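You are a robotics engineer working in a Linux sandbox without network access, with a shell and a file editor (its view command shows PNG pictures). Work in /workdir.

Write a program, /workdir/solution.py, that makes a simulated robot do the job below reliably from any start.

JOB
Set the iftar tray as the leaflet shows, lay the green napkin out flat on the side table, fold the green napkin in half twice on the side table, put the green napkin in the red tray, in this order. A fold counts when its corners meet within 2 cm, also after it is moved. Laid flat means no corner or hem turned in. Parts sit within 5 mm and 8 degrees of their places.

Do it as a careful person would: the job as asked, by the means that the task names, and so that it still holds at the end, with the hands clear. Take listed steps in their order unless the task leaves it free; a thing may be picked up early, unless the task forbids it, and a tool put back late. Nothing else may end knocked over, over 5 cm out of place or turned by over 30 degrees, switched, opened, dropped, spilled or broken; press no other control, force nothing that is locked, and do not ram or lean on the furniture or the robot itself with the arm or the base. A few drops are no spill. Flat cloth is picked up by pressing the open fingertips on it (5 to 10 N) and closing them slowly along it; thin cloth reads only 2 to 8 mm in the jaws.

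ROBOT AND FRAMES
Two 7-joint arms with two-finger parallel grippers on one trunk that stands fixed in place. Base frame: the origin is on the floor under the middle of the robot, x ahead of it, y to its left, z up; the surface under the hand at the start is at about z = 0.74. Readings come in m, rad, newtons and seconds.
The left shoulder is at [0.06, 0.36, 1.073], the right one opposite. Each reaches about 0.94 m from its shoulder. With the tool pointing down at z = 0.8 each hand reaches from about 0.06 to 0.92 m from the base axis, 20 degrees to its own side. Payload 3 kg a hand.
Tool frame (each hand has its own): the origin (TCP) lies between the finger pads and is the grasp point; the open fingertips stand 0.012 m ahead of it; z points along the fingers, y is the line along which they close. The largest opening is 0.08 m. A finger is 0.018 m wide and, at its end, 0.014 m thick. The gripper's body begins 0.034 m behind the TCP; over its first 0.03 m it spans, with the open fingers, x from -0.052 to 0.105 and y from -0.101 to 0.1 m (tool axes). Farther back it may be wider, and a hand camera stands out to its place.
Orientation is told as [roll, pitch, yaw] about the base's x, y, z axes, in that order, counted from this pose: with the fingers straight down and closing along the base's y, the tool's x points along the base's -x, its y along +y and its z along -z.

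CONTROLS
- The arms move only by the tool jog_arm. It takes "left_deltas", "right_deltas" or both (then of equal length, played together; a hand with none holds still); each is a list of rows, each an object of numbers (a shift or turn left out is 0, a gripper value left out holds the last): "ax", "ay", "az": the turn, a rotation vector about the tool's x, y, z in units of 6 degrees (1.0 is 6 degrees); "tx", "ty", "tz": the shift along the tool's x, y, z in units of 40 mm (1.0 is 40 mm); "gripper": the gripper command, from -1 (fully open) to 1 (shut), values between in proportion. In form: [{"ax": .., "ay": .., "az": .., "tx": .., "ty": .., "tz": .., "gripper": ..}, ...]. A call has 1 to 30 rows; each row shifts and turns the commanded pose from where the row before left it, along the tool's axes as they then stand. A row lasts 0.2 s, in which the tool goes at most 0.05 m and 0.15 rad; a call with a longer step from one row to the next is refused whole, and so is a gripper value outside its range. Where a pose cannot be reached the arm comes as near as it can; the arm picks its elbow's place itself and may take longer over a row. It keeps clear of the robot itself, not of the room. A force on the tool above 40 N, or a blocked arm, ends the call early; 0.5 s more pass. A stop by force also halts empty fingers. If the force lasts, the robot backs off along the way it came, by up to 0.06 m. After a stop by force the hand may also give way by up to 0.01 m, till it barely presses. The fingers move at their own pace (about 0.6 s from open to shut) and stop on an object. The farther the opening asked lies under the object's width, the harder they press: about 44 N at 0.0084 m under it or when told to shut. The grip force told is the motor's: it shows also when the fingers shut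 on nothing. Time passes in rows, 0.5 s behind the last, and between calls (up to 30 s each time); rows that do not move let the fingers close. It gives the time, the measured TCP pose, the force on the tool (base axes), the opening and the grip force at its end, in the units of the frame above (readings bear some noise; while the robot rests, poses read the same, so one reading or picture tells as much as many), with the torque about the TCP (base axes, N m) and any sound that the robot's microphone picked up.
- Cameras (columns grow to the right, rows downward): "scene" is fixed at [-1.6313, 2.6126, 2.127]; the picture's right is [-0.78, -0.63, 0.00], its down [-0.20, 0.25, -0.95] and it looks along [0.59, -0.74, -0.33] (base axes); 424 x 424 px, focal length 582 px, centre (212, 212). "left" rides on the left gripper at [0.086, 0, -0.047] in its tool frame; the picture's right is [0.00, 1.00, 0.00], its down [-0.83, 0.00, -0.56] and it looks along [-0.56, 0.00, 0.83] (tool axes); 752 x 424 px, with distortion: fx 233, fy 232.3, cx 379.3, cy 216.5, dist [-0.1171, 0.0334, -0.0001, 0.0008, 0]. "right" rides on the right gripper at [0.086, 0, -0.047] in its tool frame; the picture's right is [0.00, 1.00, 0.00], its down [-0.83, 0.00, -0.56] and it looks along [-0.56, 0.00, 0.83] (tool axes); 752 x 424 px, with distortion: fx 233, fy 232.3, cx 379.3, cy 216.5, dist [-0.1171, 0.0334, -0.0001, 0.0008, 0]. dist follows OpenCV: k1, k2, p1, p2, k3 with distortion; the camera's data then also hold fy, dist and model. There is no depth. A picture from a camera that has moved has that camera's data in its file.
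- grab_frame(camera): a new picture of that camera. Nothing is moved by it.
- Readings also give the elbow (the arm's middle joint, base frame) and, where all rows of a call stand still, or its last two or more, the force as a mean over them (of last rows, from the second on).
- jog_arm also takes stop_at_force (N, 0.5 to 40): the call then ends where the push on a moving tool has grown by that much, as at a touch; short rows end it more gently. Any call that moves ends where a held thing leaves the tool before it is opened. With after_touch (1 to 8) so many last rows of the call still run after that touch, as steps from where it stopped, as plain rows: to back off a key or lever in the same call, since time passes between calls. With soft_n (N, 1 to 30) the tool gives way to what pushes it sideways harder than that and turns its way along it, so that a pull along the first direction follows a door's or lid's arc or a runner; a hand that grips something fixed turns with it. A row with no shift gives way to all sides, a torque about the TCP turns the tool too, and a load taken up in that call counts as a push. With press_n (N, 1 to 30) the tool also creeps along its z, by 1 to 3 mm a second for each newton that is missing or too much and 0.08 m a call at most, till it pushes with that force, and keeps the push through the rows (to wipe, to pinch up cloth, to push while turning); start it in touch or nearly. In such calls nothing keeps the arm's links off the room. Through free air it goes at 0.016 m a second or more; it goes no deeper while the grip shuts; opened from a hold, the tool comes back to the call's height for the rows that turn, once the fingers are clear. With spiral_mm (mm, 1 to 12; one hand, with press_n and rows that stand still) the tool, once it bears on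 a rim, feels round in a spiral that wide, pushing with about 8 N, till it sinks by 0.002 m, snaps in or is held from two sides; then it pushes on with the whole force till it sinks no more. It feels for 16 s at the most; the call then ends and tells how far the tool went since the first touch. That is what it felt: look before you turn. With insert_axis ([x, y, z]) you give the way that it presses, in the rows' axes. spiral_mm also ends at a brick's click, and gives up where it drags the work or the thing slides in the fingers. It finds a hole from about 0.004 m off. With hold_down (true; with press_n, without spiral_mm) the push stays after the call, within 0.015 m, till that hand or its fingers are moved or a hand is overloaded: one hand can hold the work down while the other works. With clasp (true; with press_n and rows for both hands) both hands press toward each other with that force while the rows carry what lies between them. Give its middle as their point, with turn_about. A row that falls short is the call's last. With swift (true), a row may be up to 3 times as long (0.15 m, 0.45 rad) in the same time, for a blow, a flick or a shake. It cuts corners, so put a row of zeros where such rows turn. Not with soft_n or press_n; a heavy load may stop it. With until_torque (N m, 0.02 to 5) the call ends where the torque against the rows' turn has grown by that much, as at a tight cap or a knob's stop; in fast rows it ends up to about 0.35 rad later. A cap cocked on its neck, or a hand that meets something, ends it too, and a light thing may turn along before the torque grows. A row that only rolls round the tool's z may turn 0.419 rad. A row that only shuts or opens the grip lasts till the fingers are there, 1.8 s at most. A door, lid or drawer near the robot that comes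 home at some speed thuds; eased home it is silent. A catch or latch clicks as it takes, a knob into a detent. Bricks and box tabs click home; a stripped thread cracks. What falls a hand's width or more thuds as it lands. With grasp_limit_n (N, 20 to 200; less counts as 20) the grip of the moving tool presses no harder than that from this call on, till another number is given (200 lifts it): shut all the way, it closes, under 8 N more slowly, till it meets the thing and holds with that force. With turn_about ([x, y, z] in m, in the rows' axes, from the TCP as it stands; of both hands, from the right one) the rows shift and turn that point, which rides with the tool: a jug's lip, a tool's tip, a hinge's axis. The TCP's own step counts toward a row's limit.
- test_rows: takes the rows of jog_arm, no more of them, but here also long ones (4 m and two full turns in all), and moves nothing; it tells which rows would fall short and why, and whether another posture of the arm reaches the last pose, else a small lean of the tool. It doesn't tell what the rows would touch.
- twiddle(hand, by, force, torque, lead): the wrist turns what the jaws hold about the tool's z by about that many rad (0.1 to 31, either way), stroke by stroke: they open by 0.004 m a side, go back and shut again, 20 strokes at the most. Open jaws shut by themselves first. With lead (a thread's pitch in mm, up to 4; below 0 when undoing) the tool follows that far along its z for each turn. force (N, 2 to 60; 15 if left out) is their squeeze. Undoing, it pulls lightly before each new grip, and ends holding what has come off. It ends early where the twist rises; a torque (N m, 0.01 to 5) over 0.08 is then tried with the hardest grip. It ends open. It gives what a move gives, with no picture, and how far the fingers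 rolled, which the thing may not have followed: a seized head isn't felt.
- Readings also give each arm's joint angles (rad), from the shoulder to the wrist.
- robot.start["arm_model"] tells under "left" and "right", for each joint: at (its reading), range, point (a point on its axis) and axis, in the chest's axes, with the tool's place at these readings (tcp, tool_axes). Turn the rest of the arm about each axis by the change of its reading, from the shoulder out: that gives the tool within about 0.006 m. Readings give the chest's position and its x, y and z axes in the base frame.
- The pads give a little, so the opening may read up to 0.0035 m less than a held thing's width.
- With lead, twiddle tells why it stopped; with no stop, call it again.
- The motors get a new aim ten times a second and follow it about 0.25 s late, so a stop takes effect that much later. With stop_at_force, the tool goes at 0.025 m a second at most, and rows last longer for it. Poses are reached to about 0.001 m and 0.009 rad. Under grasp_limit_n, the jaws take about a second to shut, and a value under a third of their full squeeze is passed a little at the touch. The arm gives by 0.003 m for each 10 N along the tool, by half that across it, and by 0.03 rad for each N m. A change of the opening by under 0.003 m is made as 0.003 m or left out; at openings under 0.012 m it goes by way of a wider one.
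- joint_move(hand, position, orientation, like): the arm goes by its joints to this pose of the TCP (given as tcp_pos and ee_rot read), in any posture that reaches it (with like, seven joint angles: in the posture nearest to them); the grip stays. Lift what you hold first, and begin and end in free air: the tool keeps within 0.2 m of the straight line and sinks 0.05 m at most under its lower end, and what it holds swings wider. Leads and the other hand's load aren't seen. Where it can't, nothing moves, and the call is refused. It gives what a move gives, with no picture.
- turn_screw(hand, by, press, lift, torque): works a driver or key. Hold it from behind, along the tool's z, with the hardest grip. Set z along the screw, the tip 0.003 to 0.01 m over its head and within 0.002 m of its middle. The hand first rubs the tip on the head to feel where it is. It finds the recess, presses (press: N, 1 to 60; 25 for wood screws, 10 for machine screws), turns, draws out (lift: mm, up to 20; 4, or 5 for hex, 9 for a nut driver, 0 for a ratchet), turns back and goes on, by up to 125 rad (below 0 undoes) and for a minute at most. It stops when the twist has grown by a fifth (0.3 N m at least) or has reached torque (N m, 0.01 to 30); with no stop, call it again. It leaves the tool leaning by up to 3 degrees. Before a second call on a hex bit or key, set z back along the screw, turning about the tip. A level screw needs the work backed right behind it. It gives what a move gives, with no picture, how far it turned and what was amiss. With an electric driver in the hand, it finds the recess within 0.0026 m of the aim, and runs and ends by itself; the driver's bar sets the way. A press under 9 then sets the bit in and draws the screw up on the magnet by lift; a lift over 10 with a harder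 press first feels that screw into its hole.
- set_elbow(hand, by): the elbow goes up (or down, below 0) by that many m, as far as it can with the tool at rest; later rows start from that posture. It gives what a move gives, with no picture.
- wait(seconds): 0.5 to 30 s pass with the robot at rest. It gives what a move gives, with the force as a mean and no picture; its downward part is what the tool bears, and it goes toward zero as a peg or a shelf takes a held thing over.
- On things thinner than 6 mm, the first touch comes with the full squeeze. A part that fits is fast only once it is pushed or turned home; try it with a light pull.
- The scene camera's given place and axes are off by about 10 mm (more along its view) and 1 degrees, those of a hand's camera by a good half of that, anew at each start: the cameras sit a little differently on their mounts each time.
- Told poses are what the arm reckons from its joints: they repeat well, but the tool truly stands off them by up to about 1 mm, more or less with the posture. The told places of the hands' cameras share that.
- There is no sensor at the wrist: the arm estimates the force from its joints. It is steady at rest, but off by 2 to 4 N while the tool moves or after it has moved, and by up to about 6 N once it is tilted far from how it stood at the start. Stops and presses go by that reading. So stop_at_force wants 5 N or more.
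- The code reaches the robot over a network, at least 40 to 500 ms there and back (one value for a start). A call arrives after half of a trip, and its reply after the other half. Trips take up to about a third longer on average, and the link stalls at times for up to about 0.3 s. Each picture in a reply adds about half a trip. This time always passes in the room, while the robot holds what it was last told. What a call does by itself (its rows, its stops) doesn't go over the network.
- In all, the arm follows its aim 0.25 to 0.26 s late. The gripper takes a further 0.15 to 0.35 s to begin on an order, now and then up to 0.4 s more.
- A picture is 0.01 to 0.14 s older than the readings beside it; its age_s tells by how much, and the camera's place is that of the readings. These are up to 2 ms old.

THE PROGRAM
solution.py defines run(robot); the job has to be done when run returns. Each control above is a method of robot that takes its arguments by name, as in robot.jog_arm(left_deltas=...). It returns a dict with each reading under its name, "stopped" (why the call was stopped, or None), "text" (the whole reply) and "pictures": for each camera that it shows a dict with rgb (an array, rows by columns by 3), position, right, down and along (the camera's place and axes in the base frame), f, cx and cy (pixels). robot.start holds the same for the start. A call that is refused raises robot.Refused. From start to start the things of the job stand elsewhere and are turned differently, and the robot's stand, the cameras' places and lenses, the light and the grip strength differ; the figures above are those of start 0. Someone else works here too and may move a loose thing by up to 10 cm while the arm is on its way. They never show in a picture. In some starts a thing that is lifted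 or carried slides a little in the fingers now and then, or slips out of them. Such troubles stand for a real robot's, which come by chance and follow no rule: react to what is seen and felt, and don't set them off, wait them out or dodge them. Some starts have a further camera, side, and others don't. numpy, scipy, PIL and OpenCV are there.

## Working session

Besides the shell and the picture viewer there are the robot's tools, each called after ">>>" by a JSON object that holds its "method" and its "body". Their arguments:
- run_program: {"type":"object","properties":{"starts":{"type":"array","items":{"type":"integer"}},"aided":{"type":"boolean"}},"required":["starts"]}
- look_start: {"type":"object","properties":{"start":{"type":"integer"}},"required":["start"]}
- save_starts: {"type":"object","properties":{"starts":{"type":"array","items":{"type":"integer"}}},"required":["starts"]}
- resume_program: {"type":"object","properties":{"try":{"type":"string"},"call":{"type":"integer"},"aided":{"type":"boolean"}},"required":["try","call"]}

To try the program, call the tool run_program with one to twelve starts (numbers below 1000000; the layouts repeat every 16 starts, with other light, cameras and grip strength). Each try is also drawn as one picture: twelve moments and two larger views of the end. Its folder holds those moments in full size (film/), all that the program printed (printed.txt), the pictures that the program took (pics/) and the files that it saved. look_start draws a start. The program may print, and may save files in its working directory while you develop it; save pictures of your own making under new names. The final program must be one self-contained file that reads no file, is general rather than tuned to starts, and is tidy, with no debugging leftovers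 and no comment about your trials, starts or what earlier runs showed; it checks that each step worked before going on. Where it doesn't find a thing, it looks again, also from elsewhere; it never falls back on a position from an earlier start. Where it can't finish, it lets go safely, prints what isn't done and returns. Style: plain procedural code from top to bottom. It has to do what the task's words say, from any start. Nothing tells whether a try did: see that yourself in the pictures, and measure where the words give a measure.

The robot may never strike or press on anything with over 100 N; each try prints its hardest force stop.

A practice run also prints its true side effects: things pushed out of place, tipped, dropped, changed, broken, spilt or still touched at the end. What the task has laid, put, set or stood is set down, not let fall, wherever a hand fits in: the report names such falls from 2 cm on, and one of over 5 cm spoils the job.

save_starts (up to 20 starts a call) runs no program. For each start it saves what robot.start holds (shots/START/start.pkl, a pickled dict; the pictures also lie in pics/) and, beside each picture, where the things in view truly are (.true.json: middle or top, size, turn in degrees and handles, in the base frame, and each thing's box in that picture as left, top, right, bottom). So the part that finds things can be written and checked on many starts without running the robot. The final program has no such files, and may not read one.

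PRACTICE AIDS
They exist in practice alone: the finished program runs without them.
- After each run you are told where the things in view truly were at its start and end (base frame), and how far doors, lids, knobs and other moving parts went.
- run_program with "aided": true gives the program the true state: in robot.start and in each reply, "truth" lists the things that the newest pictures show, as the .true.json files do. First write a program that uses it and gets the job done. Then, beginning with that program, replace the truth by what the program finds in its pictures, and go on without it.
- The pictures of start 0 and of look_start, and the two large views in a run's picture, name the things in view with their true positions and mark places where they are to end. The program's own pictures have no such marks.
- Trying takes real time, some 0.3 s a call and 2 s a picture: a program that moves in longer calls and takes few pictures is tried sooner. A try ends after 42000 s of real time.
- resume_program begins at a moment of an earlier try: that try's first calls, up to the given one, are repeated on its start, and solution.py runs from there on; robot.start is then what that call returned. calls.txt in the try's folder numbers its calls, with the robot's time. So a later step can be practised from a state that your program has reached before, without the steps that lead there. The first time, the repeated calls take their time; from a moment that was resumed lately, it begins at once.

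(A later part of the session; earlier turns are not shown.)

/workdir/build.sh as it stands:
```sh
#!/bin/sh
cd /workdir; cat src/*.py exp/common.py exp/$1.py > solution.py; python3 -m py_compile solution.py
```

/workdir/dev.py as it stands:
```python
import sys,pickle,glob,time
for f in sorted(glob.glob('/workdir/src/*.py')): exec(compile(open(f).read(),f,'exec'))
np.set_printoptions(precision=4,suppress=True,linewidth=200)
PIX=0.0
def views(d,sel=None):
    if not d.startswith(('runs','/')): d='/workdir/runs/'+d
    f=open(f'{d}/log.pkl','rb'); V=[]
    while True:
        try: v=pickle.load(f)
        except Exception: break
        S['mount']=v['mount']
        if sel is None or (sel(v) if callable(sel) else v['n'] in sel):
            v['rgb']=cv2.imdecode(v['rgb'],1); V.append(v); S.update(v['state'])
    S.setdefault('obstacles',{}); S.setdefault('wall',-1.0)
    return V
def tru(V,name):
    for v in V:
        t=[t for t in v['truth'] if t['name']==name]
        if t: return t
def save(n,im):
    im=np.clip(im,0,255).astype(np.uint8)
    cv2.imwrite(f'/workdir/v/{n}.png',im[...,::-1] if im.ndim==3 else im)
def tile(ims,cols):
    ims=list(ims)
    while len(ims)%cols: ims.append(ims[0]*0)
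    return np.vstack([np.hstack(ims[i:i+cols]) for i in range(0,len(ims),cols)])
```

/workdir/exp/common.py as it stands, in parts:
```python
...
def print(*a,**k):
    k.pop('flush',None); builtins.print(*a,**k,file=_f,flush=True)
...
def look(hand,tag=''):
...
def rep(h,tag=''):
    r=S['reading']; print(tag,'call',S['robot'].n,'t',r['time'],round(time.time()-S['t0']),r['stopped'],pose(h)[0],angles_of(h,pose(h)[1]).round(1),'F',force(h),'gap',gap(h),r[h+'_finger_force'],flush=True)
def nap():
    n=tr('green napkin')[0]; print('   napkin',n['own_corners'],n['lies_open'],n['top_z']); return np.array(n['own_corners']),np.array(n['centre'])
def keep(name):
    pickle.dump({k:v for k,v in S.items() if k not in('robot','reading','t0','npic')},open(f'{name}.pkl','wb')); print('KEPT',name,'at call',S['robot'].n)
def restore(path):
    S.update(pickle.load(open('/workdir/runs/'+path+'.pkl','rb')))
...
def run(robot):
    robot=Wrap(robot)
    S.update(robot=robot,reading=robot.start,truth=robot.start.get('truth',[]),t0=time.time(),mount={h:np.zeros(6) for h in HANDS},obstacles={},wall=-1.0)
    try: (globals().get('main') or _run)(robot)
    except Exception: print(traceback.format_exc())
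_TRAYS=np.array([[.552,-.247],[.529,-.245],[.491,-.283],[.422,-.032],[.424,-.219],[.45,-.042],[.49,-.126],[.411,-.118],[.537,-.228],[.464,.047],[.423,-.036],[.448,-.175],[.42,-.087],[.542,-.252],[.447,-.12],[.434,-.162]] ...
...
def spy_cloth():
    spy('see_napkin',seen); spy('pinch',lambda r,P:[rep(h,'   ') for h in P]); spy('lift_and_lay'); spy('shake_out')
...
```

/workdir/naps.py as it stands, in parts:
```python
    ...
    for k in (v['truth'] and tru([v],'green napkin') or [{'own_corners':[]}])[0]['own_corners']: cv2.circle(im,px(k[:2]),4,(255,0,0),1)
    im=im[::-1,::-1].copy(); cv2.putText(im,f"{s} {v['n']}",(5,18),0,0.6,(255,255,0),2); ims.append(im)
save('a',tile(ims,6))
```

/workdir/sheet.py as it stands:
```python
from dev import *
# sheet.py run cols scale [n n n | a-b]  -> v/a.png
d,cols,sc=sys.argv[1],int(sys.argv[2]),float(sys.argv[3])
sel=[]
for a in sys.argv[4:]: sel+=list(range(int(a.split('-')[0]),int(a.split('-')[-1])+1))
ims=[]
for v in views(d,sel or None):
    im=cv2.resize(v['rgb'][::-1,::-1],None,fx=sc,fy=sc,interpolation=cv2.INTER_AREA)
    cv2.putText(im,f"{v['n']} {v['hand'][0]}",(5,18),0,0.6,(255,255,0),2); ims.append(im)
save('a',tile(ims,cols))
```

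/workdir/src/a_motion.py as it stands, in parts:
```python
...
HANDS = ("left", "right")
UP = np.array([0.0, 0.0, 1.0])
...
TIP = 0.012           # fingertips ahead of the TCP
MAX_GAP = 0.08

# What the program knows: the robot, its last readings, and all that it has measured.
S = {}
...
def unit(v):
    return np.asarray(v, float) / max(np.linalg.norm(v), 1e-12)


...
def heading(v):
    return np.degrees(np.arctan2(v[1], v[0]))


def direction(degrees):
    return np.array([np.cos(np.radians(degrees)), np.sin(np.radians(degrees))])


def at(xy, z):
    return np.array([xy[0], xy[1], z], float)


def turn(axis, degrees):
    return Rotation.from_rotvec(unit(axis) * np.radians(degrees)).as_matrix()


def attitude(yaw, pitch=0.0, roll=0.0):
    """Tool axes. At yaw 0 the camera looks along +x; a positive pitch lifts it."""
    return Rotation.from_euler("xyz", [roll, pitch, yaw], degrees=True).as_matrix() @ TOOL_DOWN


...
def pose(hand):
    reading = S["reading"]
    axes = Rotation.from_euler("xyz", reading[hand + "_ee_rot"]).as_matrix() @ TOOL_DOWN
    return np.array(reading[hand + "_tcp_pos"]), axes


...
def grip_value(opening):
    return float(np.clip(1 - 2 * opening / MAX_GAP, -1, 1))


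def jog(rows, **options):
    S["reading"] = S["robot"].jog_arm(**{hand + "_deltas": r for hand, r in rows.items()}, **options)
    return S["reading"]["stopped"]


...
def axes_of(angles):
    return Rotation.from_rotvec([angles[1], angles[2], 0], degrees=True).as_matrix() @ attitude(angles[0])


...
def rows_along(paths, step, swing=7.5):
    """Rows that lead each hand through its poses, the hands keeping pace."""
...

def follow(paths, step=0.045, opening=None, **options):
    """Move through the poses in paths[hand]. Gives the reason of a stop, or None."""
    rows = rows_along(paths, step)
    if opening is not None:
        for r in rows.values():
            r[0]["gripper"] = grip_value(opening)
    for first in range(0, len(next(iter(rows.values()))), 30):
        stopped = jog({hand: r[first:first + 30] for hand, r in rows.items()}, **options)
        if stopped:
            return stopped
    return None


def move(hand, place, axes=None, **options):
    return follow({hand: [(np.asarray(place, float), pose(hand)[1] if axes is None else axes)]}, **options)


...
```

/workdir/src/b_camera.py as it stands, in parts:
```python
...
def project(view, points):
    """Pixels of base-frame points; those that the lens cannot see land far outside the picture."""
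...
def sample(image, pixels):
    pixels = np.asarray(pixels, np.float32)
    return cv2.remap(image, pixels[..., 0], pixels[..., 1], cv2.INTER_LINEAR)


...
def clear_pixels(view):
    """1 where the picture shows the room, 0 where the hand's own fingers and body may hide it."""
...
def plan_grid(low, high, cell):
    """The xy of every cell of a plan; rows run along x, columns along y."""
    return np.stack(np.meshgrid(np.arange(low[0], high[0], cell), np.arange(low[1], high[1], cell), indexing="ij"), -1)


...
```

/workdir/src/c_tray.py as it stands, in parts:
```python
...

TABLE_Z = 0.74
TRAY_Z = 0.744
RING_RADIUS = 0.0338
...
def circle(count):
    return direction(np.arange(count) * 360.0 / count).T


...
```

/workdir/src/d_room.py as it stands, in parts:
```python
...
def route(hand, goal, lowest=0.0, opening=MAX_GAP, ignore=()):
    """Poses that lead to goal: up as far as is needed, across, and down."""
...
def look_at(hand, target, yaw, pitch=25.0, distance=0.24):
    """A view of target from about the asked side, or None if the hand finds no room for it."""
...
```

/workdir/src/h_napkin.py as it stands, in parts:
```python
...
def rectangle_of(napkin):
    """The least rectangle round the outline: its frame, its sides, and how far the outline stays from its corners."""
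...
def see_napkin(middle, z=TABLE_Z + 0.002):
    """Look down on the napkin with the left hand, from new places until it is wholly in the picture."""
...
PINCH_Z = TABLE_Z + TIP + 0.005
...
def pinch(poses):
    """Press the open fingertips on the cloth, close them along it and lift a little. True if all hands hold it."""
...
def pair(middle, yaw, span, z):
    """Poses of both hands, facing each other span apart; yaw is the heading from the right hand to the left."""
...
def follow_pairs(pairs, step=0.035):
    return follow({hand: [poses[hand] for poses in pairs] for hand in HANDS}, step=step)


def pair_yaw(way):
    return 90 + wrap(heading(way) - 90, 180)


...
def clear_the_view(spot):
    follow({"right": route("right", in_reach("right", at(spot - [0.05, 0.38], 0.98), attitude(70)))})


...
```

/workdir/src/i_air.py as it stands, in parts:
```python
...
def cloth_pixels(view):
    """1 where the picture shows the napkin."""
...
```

```bash
cd /workdir; for s in 0 1 4 6 9 10; do echo "== $s"; grep -v '\[pic\|napkin\|File\|^    [a-z]' runs/025_start$s/log.txt | cut -c1-170 | head -14; done
```

```text
== 0
 call 23 t 56.7 271 None [ 0.6832 -0.0425  0.7738] [-32.3  -0.3   0.2] F [-0.2 -0.9  1.4] gap 0.0023 8.2
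 call 25 t 64.6 357 None [0.5039 0.18   1.5503] [ 60.   60.5 -35. ] F [ 2.  -0.3  0.4] gap 0.002 7.0
KEPT hung at call 27
TIP [0.5003 0.2293 1.2479] [-0.0207  0.0113  0.0279] [-0.2946 -0.1758  0.9393] 131.86061571487897
 call 38 t 85.3 545 None [0.5216 0.2184 1.2426] [   6.4 -150.4   53.7] F [-0.7 -1.2 -0.1] gap 0.0016 44.1
 call 40 t 90.8 615 None [0.5007 0.2991 1.33  ] [ 5.9  0.  -0. ] F [-0.3  0.  -0.7] gap 0.0016 43.5
KEPT corner at call 43
   rel [[-4, 24, 263], [-1, -1, -21], [-27, -41, 277], [29, -45, 405]]
   rel [[6, 30, 264], [-1, -1, -20], [-40, -39, 278], [14, -46, 405]]
   rel [[2, 23, 264], [-1, 0, -20], [-41, -39, 278], [15, -45, 406]]
   rel [[3, 28, 264], [-1, -1, -20], [-39, -37, 278], [17, -45, 406]]
   rel [[3, 27, 264], [-1, 0, -21], [-42, -37, 278], [14, -44, 405]]
   rel [[2, 28, 264], [-1, 0, -21], [-41, -36, 278], [13, -44, 405]]
 call 56 t 114.8 791 None [0.5004 0.1803 1.3604] [0.1 0.1 0.2] F [ 0.1 -0.8 -0.9] gap 0.0016 43.9
== 1
 call 23 t 58.9 251 None [ 0.5987 -0.0569  0.773 ] [152.6  -0.    0.2] F [ 1.5 -1.3 -1.2] gap 0.0022 5.8
 call 25 t 66.7 335 None [0.5043 0.1826 1.5505] [ 59.9  60.2 -34.9] F [ 0.5 -2.1  0.9] gap 0.0022 5.6
KEPT hung at call 27
TIP [0.5457 0.2546 1.2513] [-0.0083 -0.0024  0.0153] [-0.0601 -0.4926  0.8682] 125.25160675048828
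 call 38 t 87.4 481 None [0.5453 0.2468 1.2643] [  11.5 -150.2   55.1] F [-1.8  0.9 -3.1] gap 0.0018 27.2
 call 40 t 92.7 538 None [0.4999 0.3004 1.3306] [11.9  0.  -0.2] F [ 0.8 -1.6  0.2] gap 0.0018 26.6
KEPT corner at call 43
   rel [[-27, 6, 255], [-3, 10, -25], [-7, 59, 262], [33, -37, 404]]
   rel [[-20, 24, 256], [-2, 9, -26], [24, 45, 257], [21, -46, 403]]
   rel [[-24, 11, 255], [-1, 8, -27], [18, 42, 259], [24, -43, 403]]
   rel [[-24, 19, 256], [-2, 5, -27], [18, 47, 259], [20, -42, 404]]
   rel [[-22, 20, 256], [0, 3, -28], [17, 48, 258], [22, -42, 404]]
   rel [[-21, 17, 256], [-1, 1, -28], [21, 45, 258], [19, -43, 404]]
 call 56 t 116.7 740 None [0.5001 0.1805 1.3599] [-0.5  0.1  0.2] F [ 1.2 -0.3  0.2] gap 0.0018 26.9
== 4
 call 25 t 67.5 306 None [0.4642 0.0042 0.774 ] [156.   -0.1   0.2] F [-0.1 -0.6 -0.6] gap 0.0 4.6
 call 27 t 75.6 329 None [0.5025 0.1794 1.55  ] [ 59.7  60.3 -35. ] F [-0.3  4.3 -1.3] gap 0.0 4.9
KEPT hung at call 29
    ! 30 jog_arm the left wrist leant on something, up to 97 N | stopped in row 10 (left hand): the force on the tool passed its limit at 56 N (the readings are from afte
MISSED left stopped in row 10 (left hand): the force on the tool passed its limit at 56 N (the readings are from after the stop); the commanded pose is now the measured o
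Traceback (most recent call last):
RuntimeError

== 6
    ! 15 jog_arm left hand out of reach, approached as far as the arm can: row 12 (row 12: the arm would meet the other arm; short by 0.011 m and 0.087 rad)
 call 25 t 65.2 296 None [0.4701 0.1221 0.7738] [168.   -0.5   0.1] F [ 1.   0.5 -0.3] gap 0.0021 4.5
 call 27 t 73.4 367 None [0.5023 0.1789 1.5505] [ 59.8  60.7 -34.7] F [-0.8 -2.6  0.3] gap 0.0021 4.3
KEPT hung at call 29
TIP [0.5682 0.2138 1.2471] [-0.0028  0.0108  0.0121] [-0.327   0.073   0.9422] 102.94074727434392
 call 40 t 95.6 526 None [0.5638 0.2148 1.2615] [  37.1 -150.6   53.2] F [-2.5 -0.9  3. ] gap 0.0018 30.6
 call 42 t 101.0 598 None [0.5007 0.3001 1.3304] [36.3 -0.  -0. ] F [-0.1 -0.5 -1.9] gap 0.0018 30.8
KEPT corner at call 45
   rel [[-3, 18, 245], [-22, -4, -17], [-46, -29, 286], [31, -51, 396]]
   rel [[-1, 21, 245], [-21, -4, -18], [-49, -23, 287], [13, -54, 395]]
   rel [[-7, 10, 245], [-22, -4, -17], [-52, -33, 286], [36, -50, 396]]
   rel [[2, 23, 247], [-22, -5, -18], [-48, -24, 287], [10, -56, 395]]
   rel [[4, 24, 247], [-21, -5, -18], [-46, -24, 287], [3, -53, 395]]
   rel [[0, 23, 247], [-21, -5, -18], [-43, -25, 287], [4, -55, 395]]
== 9
 call 25 t 55.2 227 None [0.4967 0.279  0.7711] [183.4  -0.2   0.2] F [ 0.8  0.1 -1.5] gap 0.0 25.1
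 call 27 t 63.8 252 None [0.5014 0.1788 1.5517] [ 59.7  60.6 -35.2] F [ 2.3 -0.1 -3.2] gap 0.0 25.3
KEPT hung at call 29
    ! 30 jog_arm the left wrist leant on something, up to 69 N | stopped in row 10 (left hand): the force on the tool passed its limit at 104 N (the readings are from aft
MISSED left stopped in row 10 (left hand): the force on the tool passed its limit at 104 N (the readings are from after the stop); the commanded pose is now the measured 
Traceback (most recent call last):
RuntimeError

== 10
 call 25 t 60.9 277 None [0.5617 0.1964 0.7724] [143.4   0.    0.1] F [-1.5  0.4 -1.4] gap 0.0018 39.8
 call 26 t 67.7 347 None [0.5019 0.1774 1.5507] [ 59.9  60.8 -34.9] F [-0.7  0.  -0.1] gap 0.0018 40.0
KEPT hung at call 28
TIP [0.5426 0.2356 1.2588] [-0.0194  0.0006  0.0278] [-0.1439 -0.2933  0.9451] 127.9134310583336
 call 39 t 88.5 509 None [0.5617 0.2351 1.2539] [  11.1 -150.4   55.4] F [-2.8 -1.5  0.7] gap 0.0018 40.2
 call 41 t 93.9 579 None [0.5002 0.2997 1.3304] [11.6  0.  -0.2] F [-1.2 -1.1 -1.4] gap 0.0018 40.0
KEPT corner at call 44
   rel [[-11, 30, 262], [-3, -1, -21], [-37, -60, 270], [7, -30, 409]]
   rel [[2, 38, 263], [-3, -1, -22], [-43, -56, 270], [-5, -24, 407]]
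   rel [[1, 37, 263], [-3, -1, -22], [-41, -57, 271], [0, -24, 408]]
   rel [[2, 39, 264], [-3, -1, -21], [-41, -56, 271], [-1, -24, 409]]
   rel [[0, 37, 264], [-2, -1, -21], [-40, -56, 270], [-1, -25, 409]]
   rel [[2, 38, 264], [-3, -1, -21], [-42, -55, 271], [-4, -23, 408]]
 call 57 t 118.4 780 None [0.4995 0.18   1.3598] [0.2 0.2 0. ] F [-1.4 -1.7 -0.2] gap 0.0018 39.8
```

```bash
cd /workdir && for s in 4 9; do grep 'MISSED\|!' runs/025_start$s/log.txt; tail -n 9 runs/025_start$s/calls.txt | cut -c1-100; done; ls runs/025_start9/film; python3 - <<'E'
import cv2,glob,numpy as np
ims=[cv2.resize(cv2.imread(f),(500,400)) for s in (4,9) for f in sorted(glob.glob(f'/workdir/runs/025_start{s}/film/*'))[-3:]]
cv2.imwrite('/workdir/v/a.png',np.vstack([np.hstack(ims[:3]),np.hstack(ims[3:])]))
E
```

```text
    ! 30 jog_arm the left wrist leant on something, up to 97 N | stopped in row 10 (left hand): the force on the tool passed its limit at 56 N (the readings are from after the stop); the commanded pose is now the measured one
MISSED left stopped in row 10 (left hand): the force on the tool passed its limit at 56 N (the readings are from after the stop); the commanded pose is now the measured one 0.3392591632791534 41.68962135444081 [0.204, 0.871, -0.253, 2.028, 1.508, 2.513, -3.367]
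    if st or e>0.01 or a>4: print('MISSED',h,st,e,a,S['reading'][h+'_joint angles']); raise RuntimeError
22 55.0 s jog_arm
23 56.8 s jog_arm
24 65.8 s jog_arm
25 67.5 s jog_arm
26 74.2 s jog_arm
27 75.6 s jog_arm
28 79.9 s jog_arm
29 80.2 s grab_frame
30 83.5 s jog_arm
    ! 30 jog_arm the left wrist leant on something, up to 69 N | stopped in row 10 (left hand): the force on the tool passed its limit at 104 N (the readings are from after the stop); the commanded pose is now the measured one
MISSED left stopped in row 10 (left hand): the force on the tool passed its limit at 104 N (the readings are from after the stop); the commanded pose is now the measured one 0.2829787954952871 41.671850948247304 [-0.155, 0.901, -0.127, 1.913, 1.288, 2.505, -3.29]
    if st or e>0.01 or a>4: print('MISSED',h,st,e,a,S['reading'][h+'_joint angles']); raise RuntimeError
22 47.8 s jog_arm
23 49.4 s jog_arm
24 53.6 s jog_arm
25 55.2 s jog_arm
26 61.9 s jog_arm
27 63.8 s jog_arm
28 67.8 s jog_arm
29 67.9 s grab_frame
30 70.5 s jog_arm
00_0s.png
01_7s.png
02_15s.png
03_20s.png
04_28s.png
05_35s.png
06_42s.png
07_48s.png
08_54s.png
09_62s.png
10_68s.png
11_71s.png
```

View /workdir/v/a.png

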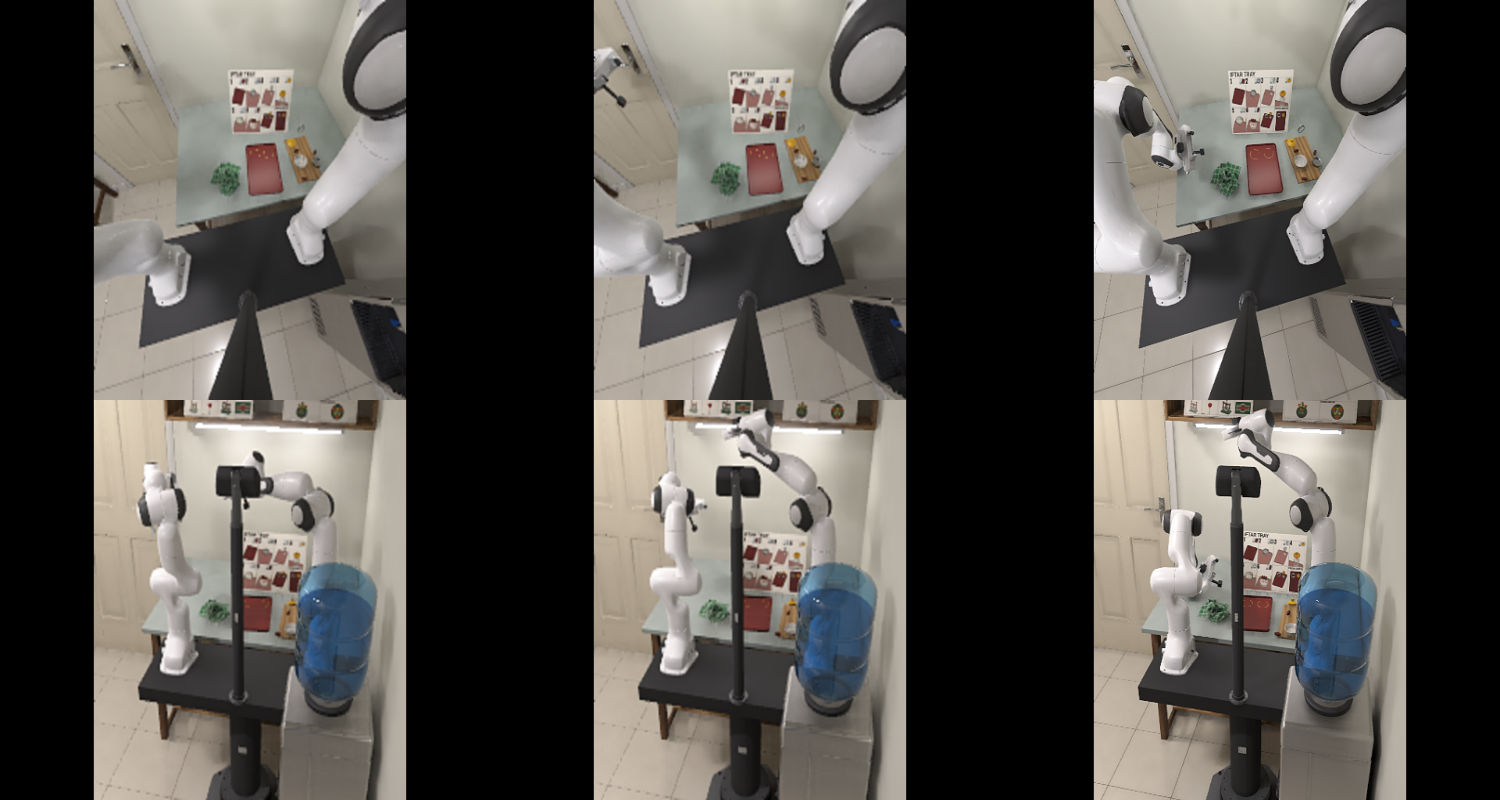

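```bash
cd /workdir
python3 - <<'E'
from dev import *
ims=[]
for s in (0,1,6,10):
    V=views(f'025_start{s}',lambda v:v['tag']=='' and v['hand']=='right')
    for v in V:
        im=v['rgb'][::-1,::-1][0:400,262:492].copy(); cv2.putText(im,f"{s} {v['n']}",(5,18),0,0.6,(255,255,0),2); ims.append(cv2.resize(im,None,fx=0.95,fy=0.95))
save('a',tile(ims,6))
E
```

```text
(no output)
```

View /workdir/v/a.png

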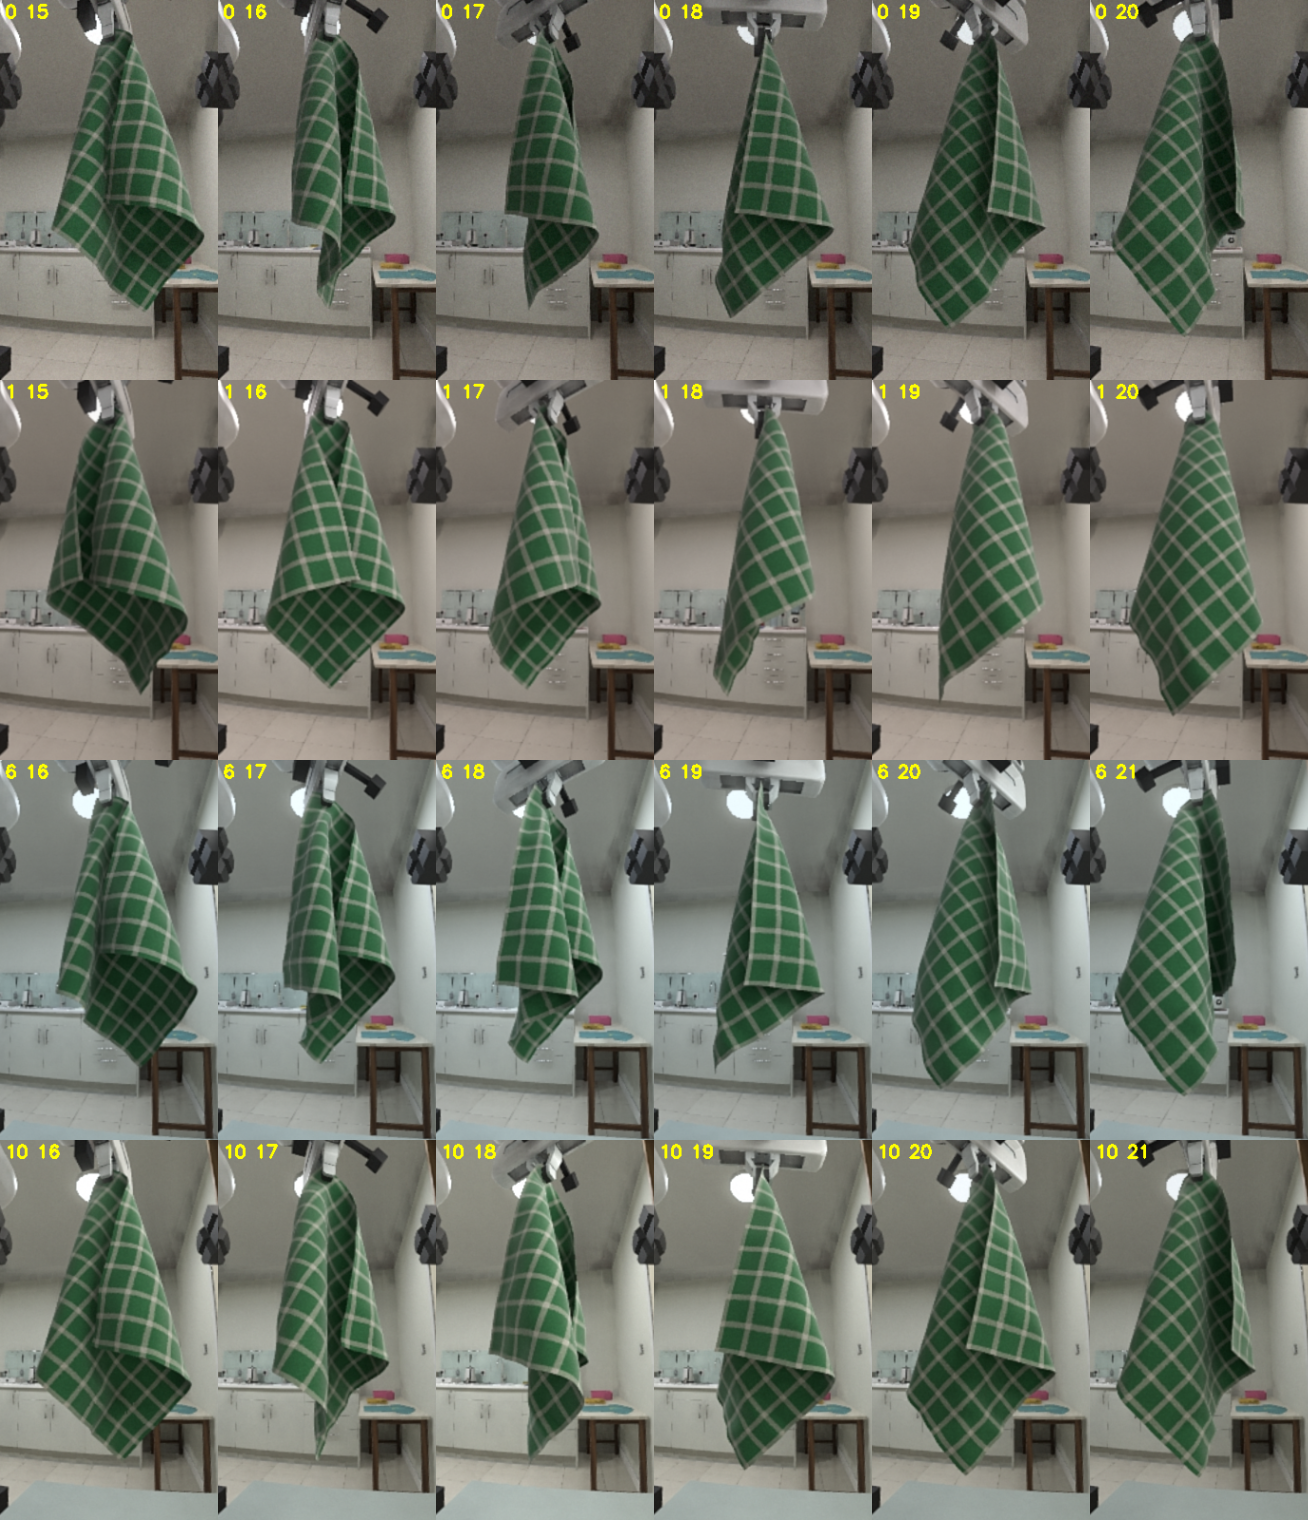

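```bash
cd /workdir
cat > t8.py <<'E'
from dev import *
ims=[];ms=[]
for s in (0,1,6,10):
    V=views(f'025_start{s}',lambda v:v['tag']=='' and v['hand']=='right')
    P=np.array([0.5,0.18,1.36]); cs=[]
    for v,a in zip(V,range(-190,1,38)):
        R=turn(UP,-a); clear_pixels(v); v['tool']=(R@(v['tool'][0]-P),R@v['tool'][1])
        cs.append((np.array(tru([v],'green napkin')[0]['own_corners'])-P)@R.T)
    g=plan_grid([-.15,-.15],[.15,.15],0.001); im=np.zeros(g.shape[:2]+(3,),np.uint8)
    for k,r in enumerate((0.25,0.275,0.30)):
        d=np.concatenate([g,np.full(g.shape[:2]+(1,),-0.27)],-1); pts=r*d/np.linalg.norm(d,axis=-1,keepdims=True)
        im[...,k]=200*np.all([sample(cloth_pixels(v),project(v,pts))>0 for v in V],0)
    for c in cs:
        for k in (0,2): cv2.circle(im,((c[k,:2]+.15)/0.001).astype(int)[::-1].tolist(),2,(0,255,0),-1)
    ims.append(im[:300,:300])
    v=V[2]; m=v['rgb'].copy(); cv2.drawContours(m,cv2.findContours(cloth_pixels(v),cv2.RETR_LIST,cv2.CHAIN_APPROX_NONE)[0],-1,(255,0,0),1)
    for p in project(v,cs[2]): cv2.circle(m,p.astype(int).tolist(),3,(255,255,0),1)
    ms.append(m[::-1,::-1][50:350,226:526])
save('a',tile(ims+ms,4))
E
python3 t8.py
```

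```text
(no output)
```

View /workdir/v/a.png

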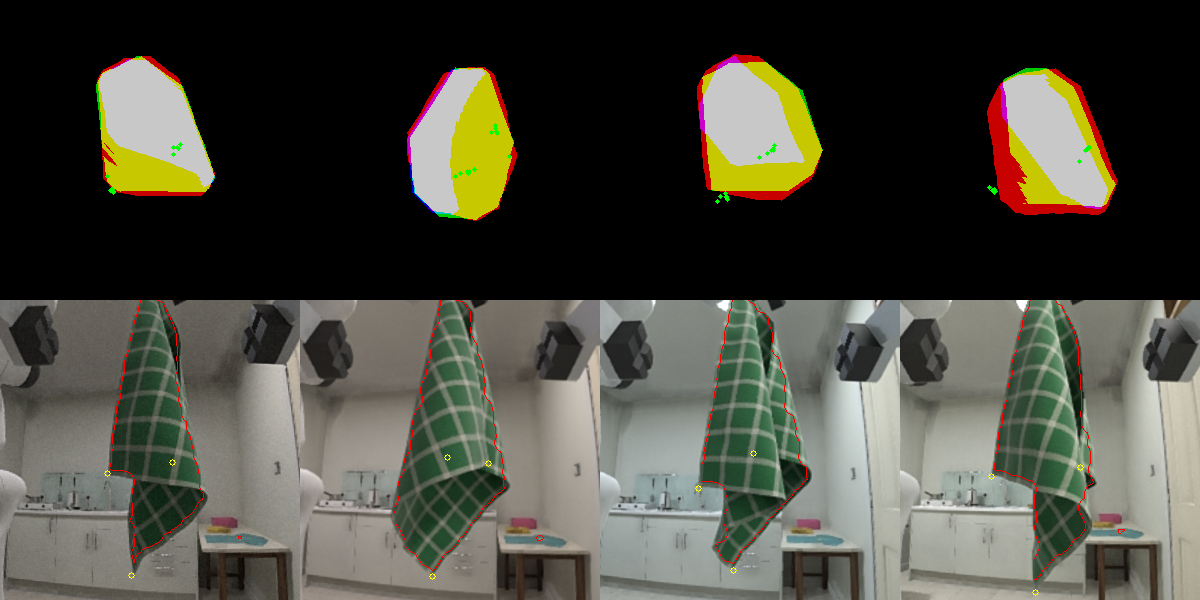

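```bash
cd /workdir && python3 - <<'E'
p='/workdir/src/a_motion.py'; s=open(p).read()
s=s.replace('''    rows = rows_along(paths, step)
    if opening''','''    if not all(over_table(*goal) for path in paths.values() for goal in path):
        return "no room over the table"
    rows = rows_along(paths, step)
    if opening''')
s=s.replace('''def follow(paths''','''def over_table(place, axes):
    """Whether fingertips, hand, camera and wrist all stay over the table in this pose."""
    hand = np.array([[0, 0, TIP - 0.002], [0.105, 0, -0.034], [-0.052, 0, -0.034], [0, 0.102, -0.034], [0, -0.102, -0.034]])
    return min((hand @ axes[2]).min(), -0.21 * axes[2, 2] - 0.11) + place[2] > TABLE_Z


def follow(paths''').replace('MAX_GAP = 0.08\n','MAX_GAP = 0.08\nTABLE_Z = 0.74\n')
open(p,'w').write(s)
p='/workdir/src/c_tray.py'; s=open(p).read(); s=s.replace('TABLE_Z = 0.74\n',''); open(p,'w').write(s)
E
cat >> exp/common.py <<'E'
def go(paths,**k):
    st=follow(paths,**k)
    for h,p in paths.items():
        e=np.linalg.norm(pose(h)[0]-p[-1][0]); a=np.degrees(Rotation.from_matrix(pose(h)[1].T@p[-1][1]).magnitude())
        if st or e>0.01 or a>4: print('MISSED',h,st,e,a,S['reading'][h+'_joint angles']); raise RuntimeError
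E
sed -i 's/except Exception: print(traceback.format_exc())/except Exception as e: print("EXC",repr(e),[(f.name,f.lineno) for f in traceback.extract_tb(e.__traceback__)][1:])/' exp/common.py
cat > exp/e11.py <<'E'
def main(robot):
    restore('025_start0/corner'); X=np.array([0.5,0.18]); P=at(X,1.36)
    go({'left':[(P,attitude(-60))]}); go({'left':[(P,attitude(10))]}); robot.wait(seconds=1.0); look('right')
    C,c=nap(); B=C[2]; w=at(direction(100),0); A=attitude(100,-100)
    g=B+0.014*w+0.016*UP
    go({'right':[(g-0.08*w,A)]},opening=0.05); look('right')
    go({'right':[(g,A)]},step=0.02); look('right'); nap()
    jog({'right':[{'gripper':1},{}]},grasp_limit_n=200); rep('right'); look('right')
    d=P-g; L=np.linalg.norm(d); print('span',L)
    spot=np.array([0.515,0.07]); path={'left':[],'right':[]}
    for s in np.linspace(0,1,7)[1:]:
        m=(P+g)/2*(1-s)+s*at(spot+[0.08,0],1.12); u=unit(unit(d)*(1-s)+s*np.array([0,1,0]))
        path['left'].append((m+u*L/2,axes_of([10-100*s,-25*s,0]))); path['right'].append((m-u*L/2,attitude(100-10*s,-100+80*s)))
    go(path); rep('left'); rep('right'); nap(); look('right')
    e=spot-[0.125,0]
    def Q(b,z,r=0): return {'left':(at(e+[b,L/2],0.74+z),turn([0,1,0],r)@attitude(-90,-25)),'right':(at(e+[b,-L/2],0.74+z),turn([0,1,0],r)@attitude(90,-20))}
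    follow_pairs([Q(0.29,0.32)]); follow_pairs([Q(0.25,0.28),Q(0.12,0.12),Q(0.03,0.045,-10),Q(0,0.03,-15)],0.025); nap(); rep('left'); rep('right'); look('right')
    jog({h:[{'gripper':-1}] for h in HANDS}); nap(); look('right')
    go({h:[(pose(h)[0]+[-0.015,0.02*s,0.03],pose(h)[1]),(pose(h)[0]+[-0.015,0.04*s,0.15],pose(h)[1])] for h,s in zip(HANDS,(1,-1))},step=0.02); nap()
    clear_the_view(spot); see_napkin(spot); S['spot']=spot; keep('flat')
E
./build.sh e11
```

```text
(no output)
```

>>> {"method": "resume_program", "body": {"try": "025_start0", "call": 43, "aided": true}}

```text
start 0: the program ran to its end; ended at 133 s after 21 calls; force stops 0; side effects: none; picture: runs/026_start0/film.png
truly, at the start (base frame, m): red tray middle [0.552, -0.247, 0.748], turned -87.0 degrees; steel coaster middle [0.555, -0.552, 0.758], turned -90.0 degrees; tea glass middle [0.762, -0.505, 0.766], turned -89.0 degrees; glass cover middle [0.661, -0.447, 0.766], turned -91.0 degrees; date bowl middle [0.495, -0.474, 0.762], turned -90.0 degrees; date middle [0.35, -0.45, 0.749], turned 60.0 degrees; date middle [0.393, -0.556, 0.759], turned -13.0 degrees; date middle [0.491, -0.623, 0.749], turned 180.0 degrees; green napkin middle [0.619, 0.002, 0.754], its own corners [[0.577, -0.013, 0.741], [0.538, 0.052, 0.742], [0.603, 0.085, 0.746], [0.677, -0.109, 0.741]], 32% lying open; side table top [0.725, -0.265, 0.74], turned -90.0 degrees; red tray top [0.498, -0.249, 0.744], turned -87.0 degrees; wooden board middle [0.53, -0.51, 0.745], turned -90.0 degrees; iftar tray leaflet middle [0.872, -0.259, 0.873], turned -86.0 degrees
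truly, at the end (base frame, m): red tray middle [0.552, -0.247, 0.748], turned -87.0 degrees; steel coaster middle [0.555, -0.552, 0.758], turned -90.0 degrees; tea glass middle [0.762, -0.505, 0.766], turned -89.0 degrees; glass cover middle [0.661, -0.447, 0.766], turned -91.0 degrees; date bowl middle [0.495, -0.474, 0.762], turned -90.0 degrees; date middle [0.35, -0.45, 0.749], turned 60.0 degrees; green napkin middle [0.499, 0.079, 0.741], its own corners [[0.646, 0.232, 0.741], [0.342, 0.226, 0.741], [0.349, -0.072, 0.741], [0.654, -0.071, 0.741]], 99% lying open; side table top [0.725, -0.265, 0.74], turned -90.0 degrees; red tray top [0.498, -0.249, 0.744], turned -87.0 degrees; wooden board middle [0.53, -0.51, 0.745], turned -90.0 degrees; iftar tray leaflet middle [0.872, -0.259, 0.873], turned -86.0 degrees
```

```bash
cd /workdir; grep -v '\[pic' runs/026_start0/log.txt | cut -c1-170; python3 sheet.py 026_start0 3 0.6
```

```text
   napkin [[0.494, 0.208, 1.097], [0.501, 0.18, 1.379], [0.547, 0.152, 1.081], [0.485, 0.135, 0.953]] 0.15 1.379
   napkin [[0.496, 0.206, 1.096], [0.501, 0.18, 1.379], [0.547, 0.149, 1.082], [0.484, 0.132, 0.954]] 0.15 1.379
 call 9 t 110.9 133 None [0.5444 0.1667 1.0968] [99.9 98.7 17.6] F [ 3.7 -0.5  0.2] gap 0.002 44.3
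span 0.2671280399355875
 call 11 t 115.5 201 None [0.5946 0.2029 1.1204] [-90.1 -25.    0. ] F [-0.5 -1.6  1. ] gap 0.0016 43.9
 call 11 t 115.5 201 None [ 0.5947 -0.0633  1.1214] [90.2 19.9  0.1] F [ 0.9  0.5 -1.4] gap 0.002 44.4
   napkin [[0.605, 0.223, 0.839], [0.594, 0.21, 1.14], [0.594, -0.083, 1.139], [0.602, -0.076, 0.833]] 0.07 1.14
   napkin [[0.644, 0.231, 0.741], [0.385, 0.21, 0.788], [0.386, -0.085, 0.786], [0.659, -0.071, 0.741]] 0.87 0.788
 call 14 t 122.1 293 None [0.3903 0.2033 0.7699] [-93.6 -24.9 -13.7] F [ 0.5 -2.6  0. ] gap 0.0016 43.6
 call 14 t 122.1 293 None [ 0.3903 -0.0645  0.7696] [ 92.5  19.9 -14.5] F [-0.3  2.5  1.7] gap 0.002 44.3
   napkin [[0.646, 0.232, 0.741], [0.35, 0.22, 0.767], [0.354, -0.068, 0.759], [0.654, -0.071, 0.741]] 0.98 0.767
   napkin [[0.646, 0.232, 0.741], [0.342, 0.226, 0.741], [0.349, -0.072, 0.741], [0.654, -0.071, 0.741]] 0.99 0.744
KEPT flat at call 21
```

View /workdir/v/a.png

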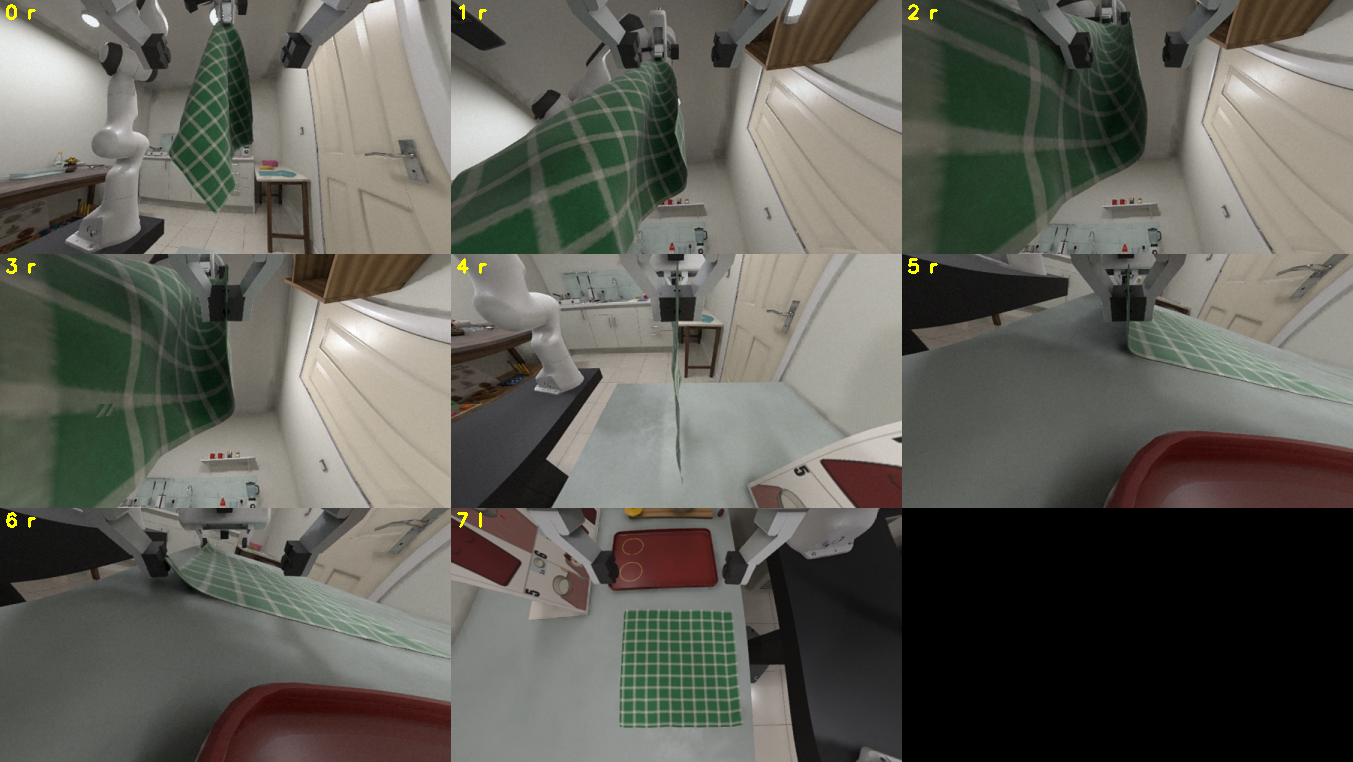

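```bash
cd /workdir
tail -n 2 runs/026_start0/calls.txt; for r in 013 018; do awk '/^def main/,0' runs/${r}_start4/solution.py; done; python3 sheet.py 018_start4 3 0.6 0-5
```

```text
63 132.5 s jog_arm
64 132.7 s grab_frame
def main(robot):
    restore('008_start4/flat'); spy_cloth(); spot=S['spot']
    lift_and_lay(np.array([0.512,0.105]),90,0.24,0.15,spot-[0,.02]+0.07*direction(45),135,-1,run_up=0.03)
    away(spot); n=see_napkin(spot); keep('fold1')
    F,sides,_=rectangle_of(n); yaw=pair_yaw(direction(F[2]+90))
    lift_and_lay(F[:2],yaw,0.105,0.15,spot+[-0.06,-0.05],90,1,run_up=0.03)
    away(spot); n=see_napkin(spot); keep('fold2')
    look_at('left',at(n['middle'],0.74),-150,45,0.2)
    F,sides,_=rectangle_of(n); yaw=90+wrap(F[2]-90,90); way=left_of(direction(yaw))
    edge=((n['outline']-F[:2])@way).max()
    lift_and_lay(F[:2]+way*(edge-0.02),yaw,0.105,0.135,placed(S['tray'],FREE_END+[0,-0.055]),S['tray'][2]+180,1,z=TRAY_Z,run_up=0.0)
    away(spot-[0,0.2]); n=see_napkin(placed(S['tray'],FREE_END),0.75)
    look_at('left',at(n['middle'],0.74),-60,45,0.22)
def main(robot):
    restore('013_start4/fold1'); spy_cloth(); m=np.array([0.4935,0.1208]); spot=S['spot']
    P=lambda z:pair(m,43.15,0.105,z)
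    pinch({'left':P(PINCH_Z)['left']}); move('left',*P(0.80)['left'],step=0.015)
    h='right'; follow({h:route(h,P(0.82)[h],0.86,0.04)},opening=0.04); look(h); nap()
    for i in range(4):
        follow({'left':[P(0.775)['left']],h:[P(PINCH_Z+0.002)[h]]},step=0.015); look(h)
        rub(h,0.04,7,0.007); follow_pairs([P(0.8)],0.01); look(h); rep(h); nap()
        if gap(h)>0.0027: break
        follow_pairs([P(0.775)],0.01); set_fingers(h,0.04)
    end=spot+[-0.06,-0.05]; way=np.array([-1.,0])
    follow_pairs([P(0.9),pair(end-way*0.18,90,0.105,0.94)],0.025); look(h); rep(h); nap()
    follow_pairs([pair(end-way*b,90,0.105,0.752+z) for b,z in ((.15,.15),(.075,.068),(.03,.02),(0,.008))],0.025); nap()
    let_go(HANDS); away(spot); n=see_napkin(spot); keep('fold2')
    look_at('left',at(n['middle'],0.74),-150,45,0.2)
```

View /workdir/v/a.png

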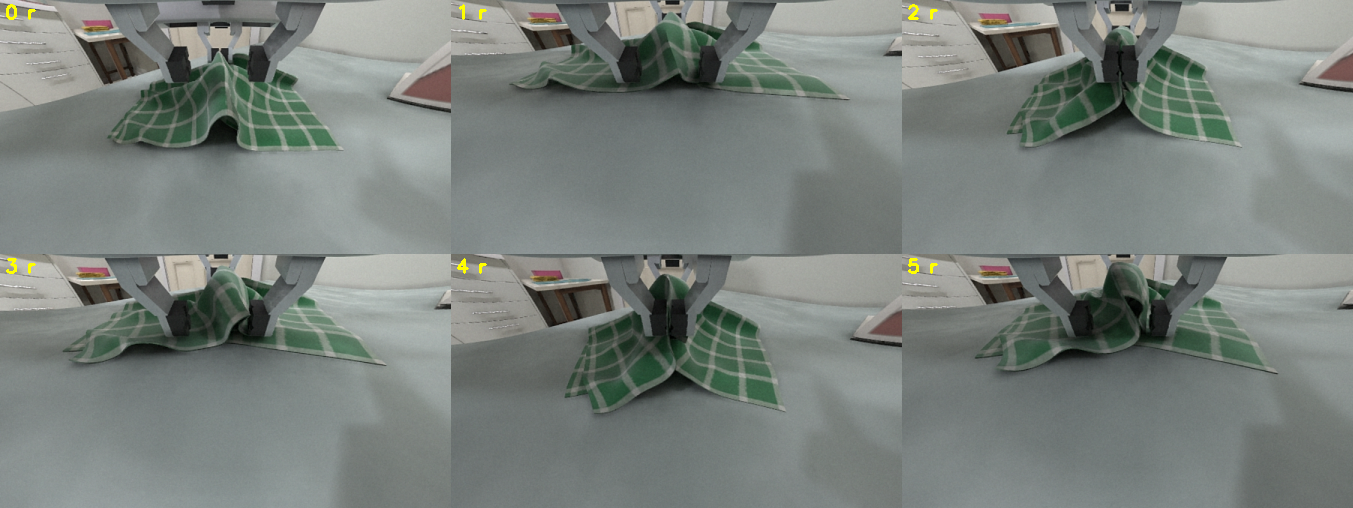

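```bash
cd /workdir && cat > exp/e12.py <<'E'
def lay(Q,end,way,length,z0=TABLE_Z):
    hinge=np.cross(at(way,0),UP)
    def R(b,z,r=0): return {h:(p,turn(hinge,-r)@A) for h,(p,A) in Q(end-way*b,z0+z).items()}
    F=lambda L,st:go({h:[q[h] for q in L] for h in L[0]},step=st)
    F([R(length+0.02,length+0.035)],0.03); [rep(h) for h in R(0,0)]; nap(); look(list(R(0,0))[-1])
    F([R(length-0.03,length-0.015),R(0.5*length-0.01,0.5*length),R(0.02,0.04,10),R(0,0.03,15)],0.022); nap(); look(list(R(0,0))[-1])
    jog({h:[{'gripper':-1}] for h in R(0,0)}); nap()
    F([R(-0.02,0.06,15),R(-0.02,0.15)],0.02); nap()
def main(robot):
    restore('026_start0/flat'); spy_cloth(); spot=S['spot']
    C,c=nap(); m=C[:,:2].mean(0); yaw=heading(C[0]+C[1]-C[2]-C[3])
    go({'left':route('left',(at(m+[0,0.15],0.95),attitude(-90)))})
    if not pinch(pair(m,yaw,0.24,PINCH_Z)): return
    follow_pairs([pair(m,yaw,0.24,0.92)],0.03)
    lay(lambda e,z:pair(e,135,0.24,z),spot+[0,0.02]+0.05*direction(45),direction(45),0.15)
    clear_the_view(spot); n=see_napkin(spot); keep('fold1')
    F,sides,_=rectangle_of(n); yaw=pair_yaw(direction(F[2]+90)); P=lambda z:pair(F[:2],yaw,0.105,z)
    if not pinch({'left':P(PINCH_Z)['left']}): return
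    move('left',*P(0.80)['left'],step=0.015)
    h='right'; go({h:route(h,P(0.82)[h],0.86,0.05)},opening=0.05); look(h); nap()
    go({h:[P(0.762)[h]]},step=0.015); look(h)
    jog({h:[{'gripper':grip_value(0.025)},{'gripper':1},{}]}); rep(h); look(h)
    follow_pairs([P(0.82),P(0.92)],0.025)
    lay(lambda e,z:pair(e,90,0.105,z),spot+[-0.06,-0.02],np.array([-1.,0]),0.15)
    clear_the_view(spot); n=see_napkin(spot); keep('fold2')
    look_at('left',at(n['middle'],0.74),-150,45,0.2)
E
./build.sh e12
```

```text
(no output)
```

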